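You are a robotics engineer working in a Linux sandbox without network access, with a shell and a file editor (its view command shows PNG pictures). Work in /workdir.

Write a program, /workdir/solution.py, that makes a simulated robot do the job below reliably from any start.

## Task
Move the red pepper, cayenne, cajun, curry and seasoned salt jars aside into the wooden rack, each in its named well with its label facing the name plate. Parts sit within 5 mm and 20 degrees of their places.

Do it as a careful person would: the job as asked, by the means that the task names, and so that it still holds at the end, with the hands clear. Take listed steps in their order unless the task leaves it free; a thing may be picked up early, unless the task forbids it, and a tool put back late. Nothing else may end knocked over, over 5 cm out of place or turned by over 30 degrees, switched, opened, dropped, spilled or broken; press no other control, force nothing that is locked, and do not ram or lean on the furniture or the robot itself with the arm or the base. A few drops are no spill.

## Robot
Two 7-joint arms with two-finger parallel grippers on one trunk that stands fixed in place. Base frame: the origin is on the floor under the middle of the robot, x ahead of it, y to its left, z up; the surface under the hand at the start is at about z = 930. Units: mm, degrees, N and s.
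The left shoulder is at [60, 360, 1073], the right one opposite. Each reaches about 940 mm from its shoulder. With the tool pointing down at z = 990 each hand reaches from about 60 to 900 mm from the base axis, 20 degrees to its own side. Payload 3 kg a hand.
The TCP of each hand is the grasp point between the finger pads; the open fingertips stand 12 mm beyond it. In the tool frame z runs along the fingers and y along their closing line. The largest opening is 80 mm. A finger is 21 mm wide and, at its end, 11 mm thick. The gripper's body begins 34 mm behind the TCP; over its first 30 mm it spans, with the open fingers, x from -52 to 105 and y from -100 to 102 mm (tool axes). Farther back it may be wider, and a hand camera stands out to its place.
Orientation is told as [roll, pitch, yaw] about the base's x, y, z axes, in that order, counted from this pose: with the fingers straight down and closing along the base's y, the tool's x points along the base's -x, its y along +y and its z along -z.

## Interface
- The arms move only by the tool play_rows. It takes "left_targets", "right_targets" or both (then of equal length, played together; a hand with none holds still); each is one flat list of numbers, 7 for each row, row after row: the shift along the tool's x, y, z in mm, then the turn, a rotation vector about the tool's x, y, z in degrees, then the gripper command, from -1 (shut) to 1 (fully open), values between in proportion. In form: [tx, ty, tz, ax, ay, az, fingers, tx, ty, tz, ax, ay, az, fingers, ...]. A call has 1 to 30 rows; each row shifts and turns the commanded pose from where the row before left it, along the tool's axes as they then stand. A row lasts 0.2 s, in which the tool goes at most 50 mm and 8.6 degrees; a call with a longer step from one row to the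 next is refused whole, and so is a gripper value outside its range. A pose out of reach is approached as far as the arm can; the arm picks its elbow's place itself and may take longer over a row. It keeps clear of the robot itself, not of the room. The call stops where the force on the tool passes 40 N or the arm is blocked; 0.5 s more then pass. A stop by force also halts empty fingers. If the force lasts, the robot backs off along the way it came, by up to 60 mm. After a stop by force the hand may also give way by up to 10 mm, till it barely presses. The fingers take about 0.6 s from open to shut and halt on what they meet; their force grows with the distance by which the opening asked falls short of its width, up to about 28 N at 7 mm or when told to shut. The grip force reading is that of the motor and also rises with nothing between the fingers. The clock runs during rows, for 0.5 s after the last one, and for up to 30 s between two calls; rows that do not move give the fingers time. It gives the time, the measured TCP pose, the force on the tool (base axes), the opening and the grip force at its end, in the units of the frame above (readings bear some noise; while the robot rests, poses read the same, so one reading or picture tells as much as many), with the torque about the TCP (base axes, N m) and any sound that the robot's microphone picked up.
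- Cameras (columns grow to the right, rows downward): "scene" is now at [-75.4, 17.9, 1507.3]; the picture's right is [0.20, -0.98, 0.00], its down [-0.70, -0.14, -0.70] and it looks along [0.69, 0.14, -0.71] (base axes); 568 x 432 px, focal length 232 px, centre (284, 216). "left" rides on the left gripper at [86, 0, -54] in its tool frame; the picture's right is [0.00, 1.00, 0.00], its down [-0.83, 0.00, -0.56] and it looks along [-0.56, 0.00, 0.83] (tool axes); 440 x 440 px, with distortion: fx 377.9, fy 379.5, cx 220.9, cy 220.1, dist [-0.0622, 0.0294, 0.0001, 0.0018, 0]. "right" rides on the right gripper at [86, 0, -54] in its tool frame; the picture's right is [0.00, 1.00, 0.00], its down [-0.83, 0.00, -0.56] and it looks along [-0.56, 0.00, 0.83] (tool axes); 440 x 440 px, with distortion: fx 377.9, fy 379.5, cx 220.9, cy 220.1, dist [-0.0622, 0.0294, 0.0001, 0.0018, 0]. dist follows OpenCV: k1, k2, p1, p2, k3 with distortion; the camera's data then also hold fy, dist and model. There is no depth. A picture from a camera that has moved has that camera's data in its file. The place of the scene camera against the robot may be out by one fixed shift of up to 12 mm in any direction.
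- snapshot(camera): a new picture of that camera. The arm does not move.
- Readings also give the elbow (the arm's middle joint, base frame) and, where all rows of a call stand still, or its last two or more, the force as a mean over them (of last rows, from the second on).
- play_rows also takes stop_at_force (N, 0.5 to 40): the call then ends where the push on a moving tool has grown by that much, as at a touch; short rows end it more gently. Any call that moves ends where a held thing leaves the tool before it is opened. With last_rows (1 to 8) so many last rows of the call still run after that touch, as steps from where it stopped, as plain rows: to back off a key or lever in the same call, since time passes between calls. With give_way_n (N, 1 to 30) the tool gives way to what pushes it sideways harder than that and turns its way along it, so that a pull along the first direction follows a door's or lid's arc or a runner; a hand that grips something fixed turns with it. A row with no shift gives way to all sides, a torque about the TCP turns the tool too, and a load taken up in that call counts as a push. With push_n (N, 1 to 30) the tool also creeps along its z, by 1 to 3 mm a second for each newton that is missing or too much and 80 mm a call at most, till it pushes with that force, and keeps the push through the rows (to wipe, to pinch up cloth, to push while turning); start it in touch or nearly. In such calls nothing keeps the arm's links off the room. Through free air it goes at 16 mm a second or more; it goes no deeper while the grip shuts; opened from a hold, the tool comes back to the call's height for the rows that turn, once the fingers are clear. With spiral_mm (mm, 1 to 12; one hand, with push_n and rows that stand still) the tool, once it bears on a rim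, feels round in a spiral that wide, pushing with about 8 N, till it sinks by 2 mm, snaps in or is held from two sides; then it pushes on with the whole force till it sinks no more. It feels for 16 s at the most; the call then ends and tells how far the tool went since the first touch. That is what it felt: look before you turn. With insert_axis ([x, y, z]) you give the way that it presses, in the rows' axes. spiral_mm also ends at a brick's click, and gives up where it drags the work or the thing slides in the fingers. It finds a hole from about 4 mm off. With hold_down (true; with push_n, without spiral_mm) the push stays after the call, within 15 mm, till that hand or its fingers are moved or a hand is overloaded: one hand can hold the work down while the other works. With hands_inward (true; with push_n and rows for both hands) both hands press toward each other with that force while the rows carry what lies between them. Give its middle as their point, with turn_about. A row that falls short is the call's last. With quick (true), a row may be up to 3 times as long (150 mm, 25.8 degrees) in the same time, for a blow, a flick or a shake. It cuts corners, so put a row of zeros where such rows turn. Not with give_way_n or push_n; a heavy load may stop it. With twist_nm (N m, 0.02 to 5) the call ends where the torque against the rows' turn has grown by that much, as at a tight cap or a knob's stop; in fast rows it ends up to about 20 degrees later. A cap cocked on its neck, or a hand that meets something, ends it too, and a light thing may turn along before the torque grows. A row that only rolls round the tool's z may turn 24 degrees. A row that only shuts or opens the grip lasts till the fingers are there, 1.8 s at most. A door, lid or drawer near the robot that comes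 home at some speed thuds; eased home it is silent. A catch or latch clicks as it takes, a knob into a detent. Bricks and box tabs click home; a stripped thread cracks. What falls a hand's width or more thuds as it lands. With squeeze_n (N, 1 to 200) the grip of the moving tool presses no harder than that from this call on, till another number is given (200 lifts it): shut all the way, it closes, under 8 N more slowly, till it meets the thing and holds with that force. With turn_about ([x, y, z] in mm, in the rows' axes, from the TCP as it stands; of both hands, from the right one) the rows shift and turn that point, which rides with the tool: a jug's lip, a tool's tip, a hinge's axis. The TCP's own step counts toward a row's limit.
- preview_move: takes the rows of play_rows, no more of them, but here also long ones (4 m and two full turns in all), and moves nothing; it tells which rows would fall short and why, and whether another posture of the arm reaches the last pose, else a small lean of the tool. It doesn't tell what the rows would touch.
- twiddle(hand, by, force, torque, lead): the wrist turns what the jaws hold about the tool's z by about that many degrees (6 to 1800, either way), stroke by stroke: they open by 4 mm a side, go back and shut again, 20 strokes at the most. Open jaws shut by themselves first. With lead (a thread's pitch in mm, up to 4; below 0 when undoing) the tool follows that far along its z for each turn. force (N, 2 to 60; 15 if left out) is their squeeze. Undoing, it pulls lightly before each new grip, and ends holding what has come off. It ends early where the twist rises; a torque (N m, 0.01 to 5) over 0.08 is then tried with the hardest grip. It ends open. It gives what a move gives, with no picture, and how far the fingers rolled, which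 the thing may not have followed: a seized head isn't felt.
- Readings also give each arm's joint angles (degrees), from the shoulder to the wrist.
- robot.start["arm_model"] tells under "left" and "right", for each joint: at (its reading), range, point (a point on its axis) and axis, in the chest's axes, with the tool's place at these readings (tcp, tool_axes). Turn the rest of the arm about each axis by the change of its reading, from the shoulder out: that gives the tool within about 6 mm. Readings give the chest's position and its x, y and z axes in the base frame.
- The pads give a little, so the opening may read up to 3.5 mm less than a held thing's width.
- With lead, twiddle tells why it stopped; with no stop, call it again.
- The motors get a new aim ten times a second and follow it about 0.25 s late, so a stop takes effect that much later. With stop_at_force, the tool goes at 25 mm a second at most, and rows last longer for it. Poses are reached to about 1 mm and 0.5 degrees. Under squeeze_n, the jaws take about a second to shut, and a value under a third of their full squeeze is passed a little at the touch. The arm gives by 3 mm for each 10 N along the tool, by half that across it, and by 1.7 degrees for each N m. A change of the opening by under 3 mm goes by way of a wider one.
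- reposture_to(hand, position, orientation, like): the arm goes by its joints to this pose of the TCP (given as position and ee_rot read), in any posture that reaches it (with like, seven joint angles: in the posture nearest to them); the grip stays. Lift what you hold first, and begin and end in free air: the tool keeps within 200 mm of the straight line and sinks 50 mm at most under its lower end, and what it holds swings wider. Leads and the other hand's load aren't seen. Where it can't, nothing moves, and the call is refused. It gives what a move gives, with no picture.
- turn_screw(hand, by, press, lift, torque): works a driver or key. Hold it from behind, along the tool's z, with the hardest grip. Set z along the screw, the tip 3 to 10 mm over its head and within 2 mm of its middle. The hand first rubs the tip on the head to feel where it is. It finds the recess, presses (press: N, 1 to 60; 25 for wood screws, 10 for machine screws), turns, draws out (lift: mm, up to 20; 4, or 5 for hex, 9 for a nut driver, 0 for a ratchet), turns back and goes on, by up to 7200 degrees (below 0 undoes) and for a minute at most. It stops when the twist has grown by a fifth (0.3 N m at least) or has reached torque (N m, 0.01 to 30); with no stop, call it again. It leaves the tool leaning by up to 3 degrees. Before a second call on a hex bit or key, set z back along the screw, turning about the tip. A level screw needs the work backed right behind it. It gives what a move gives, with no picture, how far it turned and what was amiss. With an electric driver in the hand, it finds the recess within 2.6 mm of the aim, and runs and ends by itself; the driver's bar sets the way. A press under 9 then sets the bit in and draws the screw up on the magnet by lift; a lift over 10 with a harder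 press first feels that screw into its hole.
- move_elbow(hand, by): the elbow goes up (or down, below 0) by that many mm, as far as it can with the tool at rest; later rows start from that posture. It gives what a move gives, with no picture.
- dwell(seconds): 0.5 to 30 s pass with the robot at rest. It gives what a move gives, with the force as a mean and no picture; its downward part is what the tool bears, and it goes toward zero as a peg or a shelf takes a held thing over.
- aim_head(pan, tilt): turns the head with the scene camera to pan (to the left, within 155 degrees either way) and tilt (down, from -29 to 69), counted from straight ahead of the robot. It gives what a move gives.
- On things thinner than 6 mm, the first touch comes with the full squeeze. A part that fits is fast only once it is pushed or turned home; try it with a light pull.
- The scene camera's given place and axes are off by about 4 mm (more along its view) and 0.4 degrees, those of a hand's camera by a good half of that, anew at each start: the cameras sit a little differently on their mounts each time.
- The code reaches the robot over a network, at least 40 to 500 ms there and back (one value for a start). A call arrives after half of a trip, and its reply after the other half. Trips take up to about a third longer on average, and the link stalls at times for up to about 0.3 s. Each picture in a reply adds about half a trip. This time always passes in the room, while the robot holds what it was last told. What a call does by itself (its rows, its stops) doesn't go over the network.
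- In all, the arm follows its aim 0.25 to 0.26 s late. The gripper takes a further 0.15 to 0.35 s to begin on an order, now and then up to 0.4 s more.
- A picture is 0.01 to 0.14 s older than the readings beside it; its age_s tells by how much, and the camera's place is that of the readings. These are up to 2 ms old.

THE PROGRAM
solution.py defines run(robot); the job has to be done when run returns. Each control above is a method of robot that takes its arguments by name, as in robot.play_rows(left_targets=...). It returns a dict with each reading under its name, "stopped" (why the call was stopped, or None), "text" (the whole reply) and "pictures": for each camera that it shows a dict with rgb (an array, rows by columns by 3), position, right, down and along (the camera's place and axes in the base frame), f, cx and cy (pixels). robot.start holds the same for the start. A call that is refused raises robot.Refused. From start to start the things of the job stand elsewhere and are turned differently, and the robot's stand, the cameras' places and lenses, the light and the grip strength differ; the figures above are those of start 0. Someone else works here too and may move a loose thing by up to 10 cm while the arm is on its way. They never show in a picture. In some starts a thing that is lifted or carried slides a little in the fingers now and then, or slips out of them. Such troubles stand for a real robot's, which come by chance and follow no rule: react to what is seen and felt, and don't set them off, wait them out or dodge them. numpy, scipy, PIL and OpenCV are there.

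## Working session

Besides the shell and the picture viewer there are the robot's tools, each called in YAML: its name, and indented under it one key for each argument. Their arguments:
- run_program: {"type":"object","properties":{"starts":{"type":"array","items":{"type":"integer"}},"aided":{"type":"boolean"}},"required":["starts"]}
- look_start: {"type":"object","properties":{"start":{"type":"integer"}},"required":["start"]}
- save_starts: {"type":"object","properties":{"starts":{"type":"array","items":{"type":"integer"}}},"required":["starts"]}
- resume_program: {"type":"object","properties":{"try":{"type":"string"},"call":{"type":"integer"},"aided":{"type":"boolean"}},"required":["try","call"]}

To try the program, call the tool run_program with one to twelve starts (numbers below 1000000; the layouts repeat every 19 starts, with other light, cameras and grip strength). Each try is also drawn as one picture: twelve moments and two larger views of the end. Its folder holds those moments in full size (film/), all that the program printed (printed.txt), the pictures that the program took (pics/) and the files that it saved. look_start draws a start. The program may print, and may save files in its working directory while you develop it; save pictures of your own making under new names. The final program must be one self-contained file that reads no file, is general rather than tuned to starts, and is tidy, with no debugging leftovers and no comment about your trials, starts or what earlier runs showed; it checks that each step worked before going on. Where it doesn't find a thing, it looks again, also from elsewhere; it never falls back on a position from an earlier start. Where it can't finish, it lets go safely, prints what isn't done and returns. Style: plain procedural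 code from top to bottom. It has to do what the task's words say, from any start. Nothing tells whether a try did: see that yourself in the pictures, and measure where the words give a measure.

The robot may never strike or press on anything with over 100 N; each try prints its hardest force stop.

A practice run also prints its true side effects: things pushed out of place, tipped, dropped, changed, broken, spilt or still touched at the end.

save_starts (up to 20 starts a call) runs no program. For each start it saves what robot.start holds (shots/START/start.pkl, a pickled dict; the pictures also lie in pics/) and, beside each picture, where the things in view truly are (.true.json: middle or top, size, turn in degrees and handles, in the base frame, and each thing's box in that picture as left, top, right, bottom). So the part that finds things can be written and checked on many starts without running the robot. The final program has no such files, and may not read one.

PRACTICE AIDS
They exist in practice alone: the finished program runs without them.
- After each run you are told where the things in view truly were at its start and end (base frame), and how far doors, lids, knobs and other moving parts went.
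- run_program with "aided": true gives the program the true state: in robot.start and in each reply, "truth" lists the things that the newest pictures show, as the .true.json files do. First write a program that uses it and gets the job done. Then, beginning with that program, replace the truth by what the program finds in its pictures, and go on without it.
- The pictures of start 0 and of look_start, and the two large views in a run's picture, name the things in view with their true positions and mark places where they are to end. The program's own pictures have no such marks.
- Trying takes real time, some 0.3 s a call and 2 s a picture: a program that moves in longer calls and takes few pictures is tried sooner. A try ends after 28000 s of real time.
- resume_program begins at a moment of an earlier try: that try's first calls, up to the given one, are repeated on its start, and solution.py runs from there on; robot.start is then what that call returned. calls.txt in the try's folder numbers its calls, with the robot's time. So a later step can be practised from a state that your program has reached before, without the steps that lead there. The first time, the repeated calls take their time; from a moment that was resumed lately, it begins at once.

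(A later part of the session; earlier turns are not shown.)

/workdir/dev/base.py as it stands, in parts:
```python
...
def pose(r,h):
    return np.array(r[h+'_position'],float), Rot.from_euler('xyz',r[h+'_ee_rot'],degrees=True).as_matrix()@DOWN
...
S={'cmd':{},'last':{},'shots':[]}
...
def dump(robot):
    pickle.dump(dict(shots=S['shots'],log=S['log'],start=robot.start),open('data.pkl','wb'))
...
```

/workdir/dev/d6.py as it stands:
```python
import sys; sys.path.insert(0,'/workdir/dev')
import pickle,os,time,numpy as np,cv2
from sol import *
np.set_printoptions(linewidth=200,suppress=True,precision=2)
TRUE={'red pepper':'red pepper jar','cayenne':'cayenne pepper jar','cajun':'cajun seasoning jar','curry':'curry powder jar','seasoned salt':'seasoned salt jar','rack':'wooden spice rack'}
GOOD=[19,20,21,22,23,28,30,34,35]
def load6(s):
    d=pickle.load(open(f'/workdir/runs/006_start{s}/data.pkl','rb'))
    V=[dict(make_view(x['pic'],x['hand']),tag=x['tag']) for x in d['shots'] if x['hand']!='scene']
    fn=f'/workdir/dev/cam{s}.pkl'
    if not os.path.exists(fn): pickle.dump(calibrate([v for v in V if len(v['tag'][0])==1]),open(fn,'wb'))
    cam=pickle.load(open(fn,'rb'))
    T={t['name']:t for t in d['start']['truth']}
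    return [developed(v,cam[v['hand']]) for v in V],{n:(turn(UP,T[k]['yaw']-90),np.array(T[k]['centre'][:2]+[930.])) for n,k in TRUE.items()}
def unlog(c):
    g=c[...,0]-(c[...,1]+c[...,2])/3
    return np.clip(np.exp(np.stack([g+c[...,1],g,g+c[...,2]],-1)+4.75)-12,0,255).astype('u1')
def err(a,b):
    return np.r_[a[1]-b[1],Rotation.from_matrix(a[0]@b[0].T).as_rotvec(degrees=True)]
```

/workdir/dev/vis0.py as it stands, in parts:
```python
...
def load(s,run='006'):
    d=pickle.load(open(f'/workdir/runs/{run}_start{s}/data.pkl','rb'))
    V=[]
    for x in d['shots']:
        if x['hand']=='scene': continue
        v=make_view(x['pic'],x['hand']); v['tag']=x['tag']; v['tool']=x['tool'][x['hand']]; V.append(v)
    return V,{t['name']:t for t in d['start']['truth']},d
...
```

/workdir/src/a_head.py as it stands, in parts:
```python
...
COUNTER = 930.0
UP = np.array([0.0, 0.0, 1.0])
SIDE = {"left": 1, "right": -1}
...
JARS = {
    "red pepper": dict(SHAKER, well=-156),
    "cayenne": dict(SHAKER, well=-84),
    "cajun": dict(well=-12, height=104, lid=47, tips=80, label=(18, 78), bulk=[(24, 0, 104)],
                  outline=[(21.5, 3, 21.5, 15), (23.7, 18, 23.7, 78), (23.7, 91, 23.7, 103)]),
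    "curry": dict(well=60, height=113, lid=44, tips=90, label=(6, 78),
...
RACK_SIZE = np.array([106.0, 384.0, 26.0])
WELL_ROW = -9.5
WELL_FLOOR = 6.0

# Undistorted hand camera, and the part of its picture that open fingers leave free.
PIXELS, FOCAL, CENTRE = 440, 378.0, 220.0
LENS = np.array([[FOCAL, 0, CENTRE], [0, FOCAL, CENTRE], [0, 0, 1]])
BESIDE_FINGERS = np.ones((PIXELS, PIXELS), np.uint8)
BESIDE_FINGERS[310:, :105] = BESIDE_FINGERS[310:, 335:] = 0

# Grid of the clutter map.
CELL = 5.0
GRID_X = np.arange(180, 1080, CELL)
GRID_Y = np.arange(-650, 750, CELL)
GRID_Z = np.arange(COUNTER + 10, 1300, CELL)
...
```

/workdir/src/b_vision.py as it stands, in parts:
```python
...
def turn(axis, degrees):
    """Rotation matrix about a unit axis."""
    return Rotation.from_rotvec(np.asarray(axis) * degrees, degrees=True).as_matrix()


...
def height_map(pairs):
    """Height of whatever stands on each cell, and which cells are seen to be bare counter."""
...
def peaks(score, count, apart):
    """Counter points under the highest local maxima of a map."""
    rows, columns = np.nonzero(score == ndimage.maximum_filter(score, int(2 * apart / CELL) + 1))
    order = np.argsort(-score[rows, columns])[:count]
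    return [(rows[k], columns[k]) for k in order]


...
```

View /workdir/dev/t.png

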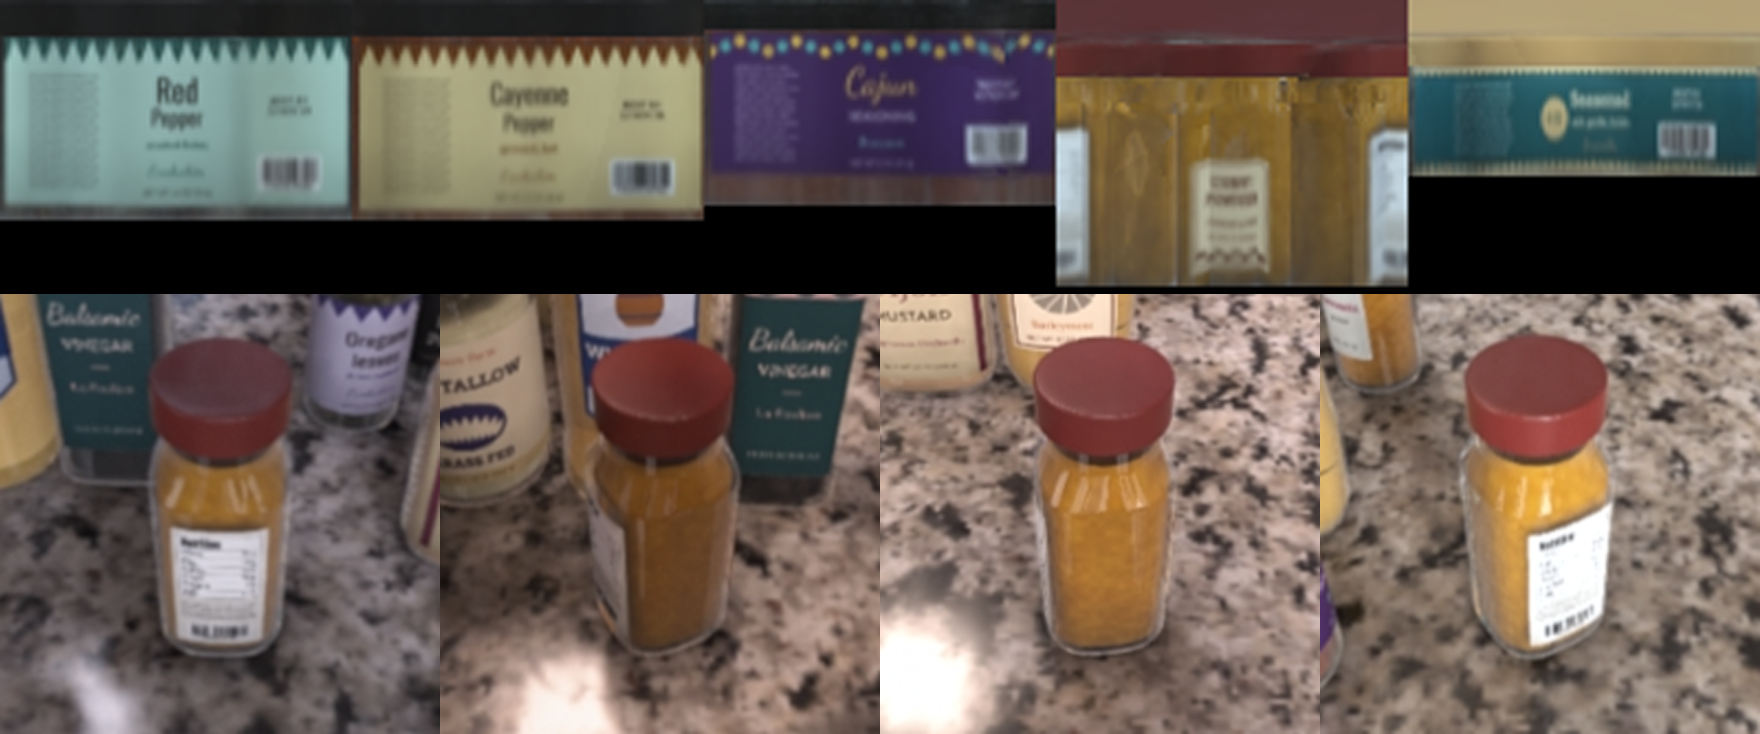

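```bash
cd /workdir; cat > src/c_plan.py <<'E'


# ---------------------------------------------------------------- tool poses, reach and clearance

def tool_axes(poses):
    """Rotation matrices of tool poses; a positive tilt leans the fingers away from the camera."""
    yaw, tilt = np.radians(np.moveaxis(np.asarray(poses, float)[..., 3:], -1, 0))
    cy, sy, ct, st = np.cos(yaw), np.sin(yaw), np.cos(tilt), np.sin(tilt)
    return np.stack([np.stack([-ct * cy, -sy, st * cy], -1),
                     np.stack([-ct * sy, cy, st * sy], -1),
                     np.stack([-st, 0 * st, -ct], -1)], -2)


def as_pose(position, axes):
    """The tool poses nearest to given positions and rotation matrices."""
    yaw = np.arctan2(-axes[..., 0, 1], axes[..., 1, 1])
    tilt = np.arctan2(-axes[..., 2, 0], -axes[..., 2, 2])
    return np.concatenate([position, np.degrees(np.stack([yaw, tilt], -1))], -1)


def raised(poses, height):
    return poses + np.array([0, 0, height, 0, 0])


def backed_off(poses, distance):
    """Poses drawn back along the fingers."""
    return np.concatenate([poses[..., :3] - distance * tool_axes(poses)[..., 2], poses[..., 3:]], -1)


def unit(vectors):
    return vectors / (np.linalg.norm(vectors, axis=-1, keepdims=True) + 1e-9)


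def dot(a, b):
    return (a * b).sum(-1)


def wrapped(angle, around=0):
    return around + (angle - around + 180) % 360 - 180


def bearing(world, hand, poses):
    """Direction from the shoulder to tool poses."""
    offset = poses[..., :2] - world["shoulder"][hand][:2]
    return np.degrees(np.arctan2(offset[..., 1], offset[..., 0]))


def wound(world, hand, poses):
    """The poses with their yaw taken into the turn that the wrist can make."""
    poses = np.array(poses, float)
    poses[..., 3] = wrapped(poses[..., 3], bearing(world, hand, poses) - 45 * SIDE[hand])
    return poses


def posture(world, hand, poses):
    """Wrist and elbow with the elbow up, and the least slack to a limit of the arm in degrees or mm."""
    upper_arm, forearm, forearm_skew, wrist_back, wrist_aside = 326.6, 392.8, np.radians(12.1), 207, 88
    shoulder, axes = world["shoulder"][hand], tool_axes(poses)
    along = axes[..., 2]
    ahead = unit((poses[..., :3] - shoulder) * [1, 1, 0])
    for _ in range(4):
        aside = unit(ahead - dot(ahead, along)[..., None] * along)
        wrist = poses[..., :3] - wrist_back * along - wrist_aside * aside
        span = np.linalg.norm(wrist - shoulder, axis=-1)
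        out = unit(wrist - shoulder)
        over = unit(UP - out[..., 2:] * out)
        bend = np.arccos(np.clip((span ** 2 + forearm ** 2 - upper_arm ** 2) / (2 * span * forearm), -1, 1))[..., None]
        elbow = wrist - forearm * (np.cos(bend) * out - np.sin(bend) * over)
        ahead = np.cos(bend + forearm_skew) * out - np.sin(bend + forearm_skew) * over
    flex = np.degrees(np.arccos(np.clip(-dot(ahead, along), -1, 1)))
    twist = np.degrees(np.arctan2(-dot(axes[..., 0], np.cross(aside, along)), -dot(axes[..., 0], aside)))
    twist = wrapped(twist, poses[..., 3] - bearing(world, hand, poses))
    slack = np.min([704 - span, np.linalg.norm((wrist - shoulder)[..., :2], axis=-1) - 170, wrist[..., 0] - 150,
                    162 - flex, flex - 10, 150 - abs(twist + 45 * SIDE[hand])], 0)
    return wrist, elbow, slack


def box_points(xs, ys, zs, step):
    """Points on the faces of a box, as rows of x, y, z and a radius of zero."""
    lines = [np.linspace(low, high, int(np.ceil((high - low) / step)) + 1) for low, high in (xs, ys, zs)]
    grid = np.array(list(itertools.product(*lines)))
    outer = ((grid == grid.min(0)) | (grid == grid.max(0))).any(1)
    return np.pad(grid[outer], ((0, 0), (0, 1)))


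HAND_BODY = np.vstack([box_points((-24, 24), (-102, 102), (-100, -34), 24),
                       box_points((-52, -30), (-20, 20), (-100, -55), 24),
                       box_points((70, 112), (-20, 20), (-100, -46), 20),
                       [(0, y, z, 27) for y in (-70, -35, 35, 70) for z in (-110, -140)],
                       [(0, 0, z, 47) for z in range(-140, -290, -35)], [(48, 0, -100, 15)]])


def hand_points(opening):
    """The hand with its fingers at an opening, as rows of x, y, z, radius in tool axes."""
    fingers = [(x, side * (opening / 2 + thick), z, 0) for side in (-1, 1) for x in (-11, 0, 11)
               for z, thick in ((12, 0), (12, 12), (0, 13), (-10, 14), (-20, 20), (-30, 26))]
    return np.vstack([HAND_BODY, fingers])


def jar_points(name, place):
    """Points round a jar, as rows of x, y, z, radius."""
    angle = np.arange(0, 2 * np.pi, np.pi / 6)
    rings = [np.column_stack([r * np.cos(angle), r * np.sin(angle), 0 * angle + z])
             for r, low, high in JARS[name]["bulk"] for z in np.linspace(low, high, 4)]
    return np.pad(np.vstack(rings + [np.zeros(3)]) @ place[0].T + place[1], ((0, 0), (0, 1)))


def jar_distance(name, place, points):
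    offset = points - place[1]
    along = offset @ place[0][:, 2]
    across = np.sqrt(np.maximum(dot(offset, offset) - along ** 2, 0))
    gaps = [(across - r, abs(along - (low + high) / 2) - (high - low) / 2) for r, low, high in JARS[name]["bulk"]]
    return np.min([np.hypot(np.maximum(a, 0), np.maximum(b, 0)) + np.minimum(np.maximum(a, b), 0) for a, b in gaps], 0)


def rack_distance(place, points):
    beyond = abs((points - place[1]) @ place[0] - RACK_SIZE * UP / 2) - RACK_SIZE / 2
    return np.linalg.norm(np.maximum(beyond, 0), axis=-1) + np.minimum(beyond.max(-1), 0)


def map_clutter(world, heights):
    """Keep the distance to everything in the height map that is not a known jar or the rack."""
    x, y = np.meshgrid(GRID_X, GRID_Y)
    heights = np.where(heights < COUNTER + 20, COUNTER, heights)
    for name, place in world["places"].items():
        cells = np.dstack([x, y, 0 * x + place[1][2] + 20])
        gap = jar_distance(name, place, cells) if name in JARS else rack_distance(place, cells)
        top = place[1][2] + (JARS[name]["height"] if name in JARS else RACK_SIZE[2])
        heights[(gap < 4) | ((gap < 22) & (heights < top + 25))] = COUNTER
    world["heights"] = ndimage.grey_opening(heights, 2)
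    world["clutter"] = ndimage.distance_transform_edt(GRID_Z[:, None, None] > world["heights"], CELL).astype(np.float32)


def distance(world, points, but=()):
    """Distance of points from the clutter and from the known things, except those named."""
    cells = (points[..., ::-1] - [GRID_Z[0], GRID_Y[0], GRID_X[0]]) / CELL
    gap = ndimage.map_coordinates(world["clutter"], np.moveaxis(cells, -1, 0), order=1, mode="nearest") - 3
    gap = gap + np.maximum(points[..., 2] - GRID_Z[-1], 0)
    for name, place in world["places"].items():
        if name not in but:
            gap = np.minimum(gap, jar_distance(name, place, points) if name in JARS else rack_distance(place, points))
    return gap


def clearance(world, hand, poses, parts, but=()):
    """Least gap between the arm with the given tool parts and the room, for each pose."""
    points = poses[:, None, :3] + np.einsum("nij,pj->npi", tool_axes(poses), parts[:, :3])
    gaps = np.minimum(distance(world, points, but), points[..., 2] - COUNTER) - parts[:, 3]
    wrist, elbow, _ = posture(world, hand, poses)
    links = wrist[:, None] + np.linspace(0, 0.6, 5)[:, None] * (elbow - wrist)[:, None]
    return np.minimum(gaps.min(1), distance(world, links, but).min(1) - 75)


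# ---------------------------------------------------------------- planning

def travel(start, goal):
    """Length of a move in mm, counting a degree as 3 mm."""
    step = goal - start
    return max(np.linalg.norm(step[:3]), 3 * np.linalg.norm(step[3:]))


def passable(world, hand, path, parts, margin, but):
    """Whether the arm can follow straight moves through the poses with a margin all round."""
    poses = np.vstack([np.linspace(a, b, int(travel(a, b) / 14) + 2) for a, b in zip(path, path[1:])])
    slack = posture(world, hand, poses)[2]
    if slack.min() < min(0, slack[0] - 1, slack[-1] - 1):
        return False
    return all(clearance(world, hand, part, parts, but).min() >= margin for part in (poses[::4], poses))


def route(world, hand, start, goal, parts, but=(), climb=1.0):
    """Poses from start to goal that keep clear, short and low ones first; None if there is no way."""
    ends = clearance(world, hand, np.array([start, goal]), parts, but).min()
    level = max(start[2], goal[2])
    paths = [[start, goal]]
    for height in level + np.array([0, 40, 90, 150, 220, 300]):
        first, last = raised(start, height - start[2]), raised(goal, height - goal[2])
        paths.append([start, first, last, goal])
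        for x, y, part in itertools.product(range(350, 700, 75), range(-450, 560, 100), (0, 0.5, 1)):
            via = np.array([x, y, height, *(first + part * (last - first))[3:]])
            paths += [[start, first, via, last, goal], [start, via, goal]]
            if part != 0.5:
                paths.append([start, first, via, np.array([x, y, height, *(last + first - via)[3:]]), last, goal])
    paths.sort(key=lambda path: sum(map(travel, path, path[1:])) + 10 * len(path)
               + climb * (max(pose[2] for pose in path) - level))
    for margin in (min(18, ends - 1), min(8, ends - 2)):
        for path in paths[:1500]:
            if passable(world, hand, path, parts, margin, but):
                return [b for a, b in zip(path, path[1:]) if travel(a, b) > 0.01]
    return None


def well_place(world, name):
    """Where a jar is to end."""
    rotation, foot = world["places"]["rack"]
    return rotation, foot + rotation @ [WELL_ROW, JARS[name]["well"], WELL_FLOOR]


def grips(name, place):
    """Tool poses that take a jar by its lid, the closing line level and across the jar."""
    axis = place[0][:, 2]
    heading = np.degrees(np.arctan2(axis[1], axis[0]))
    yaws = np.arange(0, 360, 7.5) if axis[2] > 0.99 else heading + np.array([0, 180])
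    tilts = (-45, -30, -15, 0, 12, 24, 36, 48, 60) if axis[2] > 0.99 else np.arange(-60, 61, 7.5)
    poses = np.array([(0, 0, 0, yaw, tilt) for yaw in yaws for tilt in tilts], float)
    axes = tool_axes(poses)
    depth = JARS[name]["tips"] + 12 * abs(axes[..., 2] @ axis) + 10.5 * abs(axes[..., 0] @ axis)
    poses[:, :3] = place[1] + depth[:, None] * axis
    return poses


def in_hand(pose, place):
    """A place as seen in tool axes."""
    axes = tool_axes(pose)
    return axes.T @ place[0], (place[1] - pose[:3]) @ axes


def carried(pose, hold):
    """Where a held jar is with the tool at a pose."""
    axes = tool_axes(pose)
    return axes @ hold[0], pose[:3] + axes @ hold[1]


def delivered(poses, place, goal):
    """The tool poses that take a jar, held at `poses` in its place, to a goal."""
    rotation = goal[0] @ place[0].T
    return as_pose((poses[..., :3] - place[1]) @ rotation.T + goal[1], rotation @ tool_axes(poses))


def station_cost(world, hand, name, poses, opening):
    """How awkward it is to take or leave a jar with the hand at each of the poses."""
    stages = [poses, raised(poses, 20), raised(poses, LIFT), backed_off(poses, 30), backed_off(poses, STAND_OFF)]
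    slack = np.min([posture(world, hand, stage)[2] for stage in stages], 0)
    cost = np.full(len(poses), np.inf)
    able = (slack > 0) & (abs(poses[:, 4]) < 62)
    if able.any():
        gap = np.min([clearance(world, hand, stage[able], hand_points(opening), [name]) for stage in stages], 0)
        tilt = poses[able, 4]
        cost[able] = (np.where(gap > 2.5, 3 * np.exp((2.5 - np.minimum(gap, 40)) / 8), np.inf)
                      + 1.5 * np.exp(-slack[able] / 12) + np.square((tilt - 4) / np.where(tilt < 4, 30, 42)))
    return cost


def best_leg(world, name, goals):
    """The least awkward way for one hand to take a jar to one of the goals: cost, hand, grip, goal."""
    place, best = world["places"][name], (np.inf, None, None, None)
    for hand in SIDE:
        picks = wound(world, hand, grips(name, place))
        costs = station_cost(world, hand, name, picks, JARS[name]["lid"] + GRIP_PLAY)
        picks, costs = picks[costs < np.inf], costs[costs < np.inf]
        for goal in goals if len(picks) else ():
            drops = wound(world, hand, delivered(picks, place, goal))
            total = costs + station_cost(world, hand, name, drops, JARS[name]["lid"] + RELEASE_PLAY)
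            total += abs(drops[:, 3] - picks[:, 3]) / 600 + np.linalg.norm(goal[1] - place[1]) / 1000
            if total.min() < best[0]:
                best = total.min(), hand, picks[total.argmin()], goal
    return best


def resting_spots(world, name):
    """Roomy spots of bare counter where both hands can work, the best first."""
    x, y = np.meshgrid(GRID_X, GRID_Y)
    room = distance(world, np.dstack([x, y, 0 * x + COUNTER + 20]), [name])
    room = np.minimum(room, ndimage.distance_transform_edt(world["bare"] | (room < 30), CELL))
    reach = np.maximum(*[np.hypot(x - shoulder[0], y - shoulder[1]) for shoulder in world["shoulder"].values()])
    score = np.minimum(room, 110) - 0.6 * np.maximum(reach - 620, 0) - np.maximum(400 - x, 0) - abs(y) / 20
    return [np.array([x[cell], y[cell], COUNTER]) for cell in peaks(score, 3, 50)
            if room[cell] > JARS[name]["bulk"][0][0] + 15]


def plan_leg(world, name, rested):
    """The hand, grip and goal of a jar's next leg: to its well, or first to a spot on the counter."""
    direct = best_leg(world, name, [well_place(world, name)])
    if direct[0] < (EASY_LEG if not rested else np.inf):
        return direct
    goals = [(turn(UP, spin), spot) for spot in resting_spots(world, name) for spin in range(0, 360, 90)]
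    detour = best_leg(world, name, goals)
    return direct if direct[0] < detour[0] + 1.5 else detour


def viewpoint(world, target, hands, heading=None, span=290, but=()):
    """A hand and tool pose whose camera has a clear, slanting view of a point, along a heading if given."""
    best = (np.inf, None, None)
    for hand in hands:
        poses = np.array([(0, 0, 0, yaw, tilt) for yaw in range(0, 360, 15) for tilt in (-10, 5, 20)] * 2, float)
        spans = np.repeat([span, 1.35 * span], len(poses) // 2)
        axes = tool_axes(poses)
        eyes = target - spans[:, None] * (axes @ CAMERA_ALONG)
        poses[:, :3] = eyes - axes @ CAMERA_PLACE
        poses = wound(world, hand, poses)
        sight = target + np.linspace(0.1, 0.7, 10)[:, None] * (eyes - target)[:, None]
        cost = (np.exp(-np.minimum(distance(world, sight, but).min(1), 60) / 20) * 3
                + np.square((poses[:, 4] - 8) / 25) + spans / span + 0.3 * hands.index(hand)
                + np.linalg.norm((poses - world["arms"][hand]["pose"])[:, 3:], axis=1) / 200)
        if heading is not None:
            cost += np.square(wrapped(poses[:, 3] - heading) / 30)
        cost[(posture(world, hand, poses)[2] < 10) | (clearance(world, hand, poses, hand_points(80)) < 30)] = np.inf
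        if cost.min() < best[0]:
            best = cost.min(), hand, poses[cost.argmin()]
    return best[1:]
E
python3 - <<'E'
p='/workdir/src/a_head.py'
s=open(p).read()
s=s.replace('''WELL_FLOOR = 6.0
''','''WELL_FLOOR = 6.0

GRIP_PLAY = 16     # opening beyond the lid's width on the way to a grip
RELEASE_PLAY = 9   # and when letting go
STAND_OFF = 60     # the empty hand comes and goes this far along its fingers
LIFT = 42          # a jar is carried this high, which clears the rack
EASY_LEG = 3.5     # a leg that costs more is weighed against one with a rest on the way

# A hand camera's place and line of sight in tool axes.
CAMERA_PLACE = np.array([86.0, 0.0, -54.0])
CAMERA_ALONG = np.array([-0.56, 0.0, 0.83])
''')
open(p,'w').write(s)
E
cat > dev/e3.py <<'E'
from d6 import *
cv2.setNumThreads(1)
def getworld(s):
    V,T=load6(s); S=[v for v in V if v['tag'][0] in 'ABCD' and len(v['tag'][0])==1]
    fn=f'hm{s}.pkl'
    if not os.path.exists(fn): pickle.dump(height_map(list(zip(S[::2],S[1::2]))),open(fn,'wb'))
    h,bare=pickle.load(open(fn,'rb'))
    w=dict(places=T,bare=bare,shoulder={k:np.array([60,360*v,1073.]) for k,v in SIDE.items()},arms={k:dict(pose=np.array([380,560*v,1300,0,0.])) for k,v in SIDE.items()})
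    map_clutter(w,h); return w
if __name__=='__main__':
  for s in map(int,sys.argv[1:]):
    w=getworld(s)
    im=cv2.applyColorMap(np.clip((w['heights']-COUNTER)/370*255,0,255).astype('u1'),cv2.COLORMAP_TURBO); im[w['bare']&(w['heights']==COUNTER)]=90
    for n in JARS: cv2.circle(im,tuple(((w['places'][n][1][:2]-[GRID_X[0],GRID_Y[0]])/CELL).astype(int)),4,(255,255,255),1)
    cv2.imwrite(f'hm{s}.png',cv2.resize(im.transpose(1,0,2)[::-1,::-1],None,fx=2,fy=2,interpolation=0))
    for n in JARS:
        for k in range(3):
            t=time.time(); c,hand,pick,goal=plan_leg(w,n,k>0); t1=time.time()-t
            if hand is None: print(s,n,'NO PLAN'); break
            drop=wound(w,hand,delivered(pick,w['places'][n],goal))
            parts=np.vstack([hand_points(JARS[n]['lid']),jar_points(n,in_hand(pick,w['places'][n]))])
            t=time.time(); r=route(w,hand,raised(pick,LIFT),raised(drop,LIFT-(goal[1][2]-COUNTER)),parts,[n],3); t2=time.time()-t
            print(s,f'{n:13s} {hand:5s} {c:.1f}',pick.round(),drop.round(),'gap',clearance(w,hand,np.array([pick,drop]),hand_points(JARS[n]['lid']+12),[n]).round(),None if r is None else (len(r),int(max(p[2] for p in r)-pick[2])),f'{t1:.1f} {t2:.1f}',flush=True)
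            w['places'][n]=goal
            if goal[1][2]>COUNTER: break
E
cd dev; python3 build.py; export OMP_NUM_THREADS=1 OPENBLAS_NUM_THREADS=1; python3 e3.py 19 20 21 22 23 27 > a.txt & python3 e3.py 28 30 34 35 24 32 > b.txt; wait; cat a.txt b.txt; python3 -c "
import cv2,numpy as np
I=[cv2.imread(f'hm{s}.png') for s in (19,20,21,22,23,24,27,28,30,32,34,35)]
cv2.imwrite('t.png',np.vstack([np.hstack(I[i:i+3]) for i in range(0,12,3)]))"
```

```text
19 red pepper    right 0.6 [ 530.  147. 1025.  128.    0.] [ 315.   49. 1031.   42.   -0.] gap [42. 48.] (1, 42) 1.0 0.1
19 cayenne       left  1.1 [ 572.  315. 1025.  -98.    0.] [ 336.  117. 1031.   41.   -0.] gap [52. 26.] (1, 42) 0.7 0.1
19 cajun         left  1.0 [ 653.  139. 1022.   22.    0.] [ 357.  186. 1028.   40.   -0.] gap [23. 23.] (1, 42) 0.5 0.1
19 curry         right 1.0 [ 686.   -2. 1034.   60.   12.] [ 378.  255. 1040.   45.   12.] gap [25. 28.] (1, 42) 0.4 0.1
19 seasoned salt right 2.3 [ 623. -119. 1003.  -38.   12.] [ 403.  335. 1009.  110.   12.] gap [30. 11.] (2, 42) 0.4 0.2
20 red pepper    right 1.2 [ 687. -262. 1027.  -15.   12.] [ 366.  210. 1033.   69.   12.] gap [29. 53.] (2, 42) 0.3 0.1
20 cayenne       left  0.5 [ 652.   45. 1027. -135.   12.] [ 415.  263. 1033. -132.   12.] gap [38. 41.] (1, 42) 0.5 0.1
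20 cajun         right 1.1 [ 833. -453. 1024.    0.   12.] [ 590.    0. 1024.   -3.   12.] gap [23. 44.] (4, 132) 0.7 2.5
20 cajun         left  0.8 [ 590.    0. 1022.  -90.    0.] [ 464.  316. 1028.   47.   -0.] gap [56. 31.] (1, 42) 0.8 0.1
20 curry         right 0.8 [ 737. -389. 1034.  112.   12.] [ 590.    0. 1034.  128.   12.] gap [25. 74.] (2, 42) 1.8 0.3
20 curry         left  0.8 [ 590.    0. 1032.    0.    0.] [ 513.  368. 1038. -133.   -0.] gap [75. 41.] (2, 42) 0.6 0.1
20 seasoned salt left  0.9 [ 452.  -40. 1003. -195.   12.] [ 570.  430. 1009. -102.   12.] gap [59. 30.] (2, 42) 0.6 0.2
21 red pepper    right 4.9 [ 824.   19. 1029.   60.   36.] [ 495.  -80. 1029.  143.   36.] gap [ 3. 70.] (1, 42) 0.2 0.1
21 red pepper    left  0.6 [ 495.  -80. 1027. -135.   12.] [ 637.  250. 1033. -148.   12.] gap [58. 60.] (2, 132) 0.6 2.1
21 cayenne       left  0.8 [ 597.  131. 1025.   15.    0.] [ 653.  320. 1031.  -85.   -0.] gap [26. 31.] (2, 42) 0.8 0.3
21 cajun         left  0.8 [ 693.   51. 1022.   15.    0.] [ 669.  390. 1028. -106.   -0.] gap [64. 31.] (2, 42) 0.5 0.5
21 curry         left  2.1 [ 805.  148. 1034.  -15.   12.] [ 685.  461. 1040.   36.   12.] gap [11. 19.] (3, 132) 0.1 1.3
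21 seasoned salt left  1.1 [ 453.   59. 1003.  -82.   12.] [ 704.  542. 1009. -136.   12.] gap [59. 30.] (2, 42) 0.7 0.6
22 red pepper    right 0.7 [ 551.    9. 1027.  165.   12.] [ 346.  342. 1033.   83.   12.] gap [42. 45.] (1, 42) 0.5 0.1
22 cayenne       left  0.7 [ 600.  198. 1025.  -23.    0.] [ 417.  351. 1031. -159.   -0.] gap [83. 31.] (1, 42) 0.4 0.1
22 cajun         left  0.7 [ 690.   58. 1022.  -15.    0.] [ 489.  360. 1028.   10.   -0.] gap [57. 31.] (1, 42) 0.4 0.1
22 curry         right 0.7 [ 714. -358. 1032.    0.    0.] [ 420.    0. 1032.   -9.   -0.] gap [48. 90.] (1, 42) 1.9 0.1
22 curry         left  0.9 [ 420.    0. 1032. -180.    0.] [ 560.  369. 1038.    7.   -0.] gap [90. 41.] (2, 42) 0.5 0.1
22 seasoned salt left  1.5 [ 691. -146. 1004.    0.   24.] [ 644.  379. 1010. -145.   24.] gap [41. 34.] (1, 42) 0.3 0.1
23 red pepper    right 0.6 [ 558.  166. 1025.   22.    0.] [ 413.  238. 1031.  130.   -0.] gap [45. 63.] (1, 42) 0.6 0.1
23 cayenne       left  0.7 [ 586.  315. 1025.   38.    0.] [ 414.  310. 1031.  -90.   -0.] gap [53. 33.] (1, 42) 0.4 0.1
23 cajun         left  1.2 [ 581.  -83. 1022. -105.    0.] [ 415.  382. 1028.   68.   -0.] gap [26. 27.] (2, 42) 0.5 0.2
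23 curry         right 0.7 [ 753. -300. 1032.   82.    0.] [ 410.    0. 1032.   58.   -0.] gap [33. 90.] (2, 42) 1.0 0.3
23 curry         left  0.8 [ 410.    0. 1032.    0.    0.] [ 417.  454. 1038.  -91.   -0.] gap [90. 41.] (2, 42) 0.5 0.5
23 seasoned salt right 0.8 [ 625. -190. 1001.    0.    0.] [ 410.    0. 1001.   35.   -0.] gap [26. 59.] (1, 42) 1.4 0.1
23 seasoned salt left  0.9 [ 410.    0. 1003. -188.   12.] [ 418.  538. 1009.  -98.   12.] gap [59. 33.] (2, 42) 0.9 0.9
27 red pepper    left  0.8 [ 624.  273. 1025.    0.    0.] [ 424. -134. 1031. -117.   -0.] gap [76. 63.] (1, 42) 0.3 0.1
27 cayenne       left  0.8 [ 745.  169. 1025. -158.    0.] [ 453.  -68. 1031.  -94.   -0.] gap [29. 30.] (1, 42) 0.3 0.1
27 cajun         right 2.3 [ 750. -209. 1022.  -15.    0.] [ 482.   -2. 1028.   48.   -0.] gap [ 8. 29.] (1, 42) 0.2 0.1
27 curry         right 1.2 [ 727. -287. 1032.   15.    0.] [ 512.   64. 1038.  211.   -0.] gap [35. 24.] (2, 42) 0.2 0.1
27 seasoned salt left  1.4 [ 776.  -19. 1004.    0.   24.] [ 546.  140. 1010. -156.   24.] gap [32. 26.] (1, 42) 0.2 0.1
28 red pepper    left  0.7 [ 658.  175. 1025. -158.    0.] [ 424.  233. 1031.   11.   -0.] gap [42. 63.] (1, 42) 0.7 0.1
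28 cayenne       left  3.1 [ 805.  165. 1027.  -22.   12.] [ 429.  305. 1033.   80.   12.] gap [14. 17.] (1, 42) 0.2 0.2
28 cajun         left  0.7 [ 629.  -43. 1024. -105.   12.] [ 434.  377. 1030.  -98.   12.] gap [80. 39.] (2, 42) 0.7 0.6
28 curry         left  2.3 [ 659. -208. 1035.  -30.   24.] [ 439.  449. 1041.   49.   24.] gap [88. 18.] (2, 42) 0.4 0.9
28 seasoned salt left  1.1 [ 537.  127. 1003.   38.   12.] [ 445.  532. 1009. -100.   12.] gap [27. 33.] (2, 42) 0.5 0.3
30 red pepper    left  0.5 [ 643.  265. 1025.  -22.    0.] [ 403.  346. 1031.  -55.   -0.] gap [50. 63.] (1, 42) 0.6 0.1
30 cayenne       left  0.7 [ 544.  -86. 1025.  -53.    0.] [ 387.  276. 1031. -107.   -0.] gap [83. 32.] (1, 42) 0.7 0.1
30 cajun         right 2.4 [ 649. -257. 1024.   -8.   12.] [ 371.  206. 1030.  226.   12.] gap [16. 17.] (1, 42) 0.2 0.1
30 curry         right 1.1 [ 672. -355. 1032.  -67.    0.] [ 355.  135. 1038.   70.   -0.] gap [35. 39.] (2, 42) 0.3 0.3
30 seasoned salt right 1.4 [ 599.  121. 1001.   38.    0.] [ 336.   54. 1007.  214.   -0.] gap [59. 15.] (2, 42) 0.6 0.1
34 red pepper    left  0.9 [ 543.  -41. 1025. -105.    0.] [ 525.  419. 1031.   41.   -0.] gap [34. 63.] (2, 42) 0.6 0.5
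34 cayenne       left  0.8 [ 540.   37. 1025.   15.    0.] [ 497.  353. 1031. -110.   -0.] gap [83. 33.] (1, 42) 0.5 0.1
34 cajun         right 1.6 [ 790. -373. 1024.   30.   12.] [ 468.  286. 1030.   69.   12.] gap [15. 40.] (4, 132) 0.2 3.7
34 curry         right 1.2 [ 702. -357. 1032.  -75.    0.] [ 440.  220. 1038.   93.   -0.] gap [43. 30.] (2, 42) 0.4 0.2
34 seasoned salt right 1.7 [ 725.  -10. 1003.   45.   12.] [ 407.  143. 1009.   18.   12.] gap [17. 17.] (1, 42) 0.4 0.1
35 red pepper    left  2.3 [ 834.  133. 1028.   22.   24.] [ 488.  349. 1034.   42.   24.] gap [13. 60.] (2, 42) 0.1 0.4
35 cayenne       left  0.5 [ 740.  202. 1025.  -60.    0.] [ 510.  280. 1031.  -76.   -0.] gap [46. 33.] (1, 42) 0.3 0.1
35 cajun         right 2.9 [ 783. -156. 1022.   -8.    0.] [ 531.  211. 1028.  -38.   -0.] gap [13. 22.] (2, 42) 0.5 0.3
35 curry         right 0.7 [ 754. -252. 1032.   22.    0.] [ 552.  142. 1038.  104.   -0.] gap [40. 40.] (2, 42) 0.3 0.1
35 seasoned salt right 0.7 [ 711.  -46. 1003.   45.   12.] [ 576.   62. 1009.  137.   12.] gap [59. 30.] (1, 42) 0.5 0.1
24 red pepper    left  0.8 [ 602.  360. 1025.  -75.    0.] [ 459.  579. 1031.   90.   -0.] gap [42. 63.] (1, 42) 0.4 0.2
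24 cayenne       left  0.9 [ 609.  223. 1025.  -98.    0.] [ 449.  508. 1031. -125.   -0.] gap [25. 27.] (1, 42) 0.5 0.1
24 cajun         left  0.6 [ 524.  184. 1022.  -97.    0.] [ 439.  437. 1028.  -98.   -0.] gap [64. 31.] (1, 42) 0.6 0.1
24 curry         left  2.0 [ 693.   56. 1034.  -15.   12.] [ 429.  365. 1040.  -47.   12.] gap [17. 14.] (1, 42) 0.3 0.1
24 seasoned salt right 0.8 [ 530.   27. 1003.  180.   12.] [ 417.  282. 1009.   50.   12.] gap [41. 30.] (1, 42) 0.7 0.1
32 red pepper    left  1.0 [ 765.  191. 1027.   22.   12.] [ 545.  167. 1033. -184.   12.] gap [28. 48.] (1, 42) 0.2 0.1
32 cayenne       left  1.2 [ 732.   39. 1027.   15.   12.] [ 555.  238. 1033.  -79.   12.] gap [18. 31.] (2, 42) 0.4 0.1
32 cajun         left  0.5 [ 632.   59. 1024.  -98.   12.] [ 565.  309. 1030. -102.   12.] gap [42. 39.] (2, 42) 0.6 0.2
32 curry         right 0.5 [ 760. -321. 1032.    0.    0.] [ 465. -295. 1032.  -14.   -0.] gap [55. 84.] (1, 42) 1.6 0.1
32 curry         left  1.0 [ 465. -295. 1034.  -82.   12.] [ 575.  381. 1040.  -90.   12.] gap [90. 37.] (2, 42) 0.4 1.2
32 seasoned salt left  2.7 [ 681.  -69. 1001. -210.    0.] [ 587.  464. 1007.  -58.   -0.] gap [14. 18.] (2, 42) 0.4 0.1
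```

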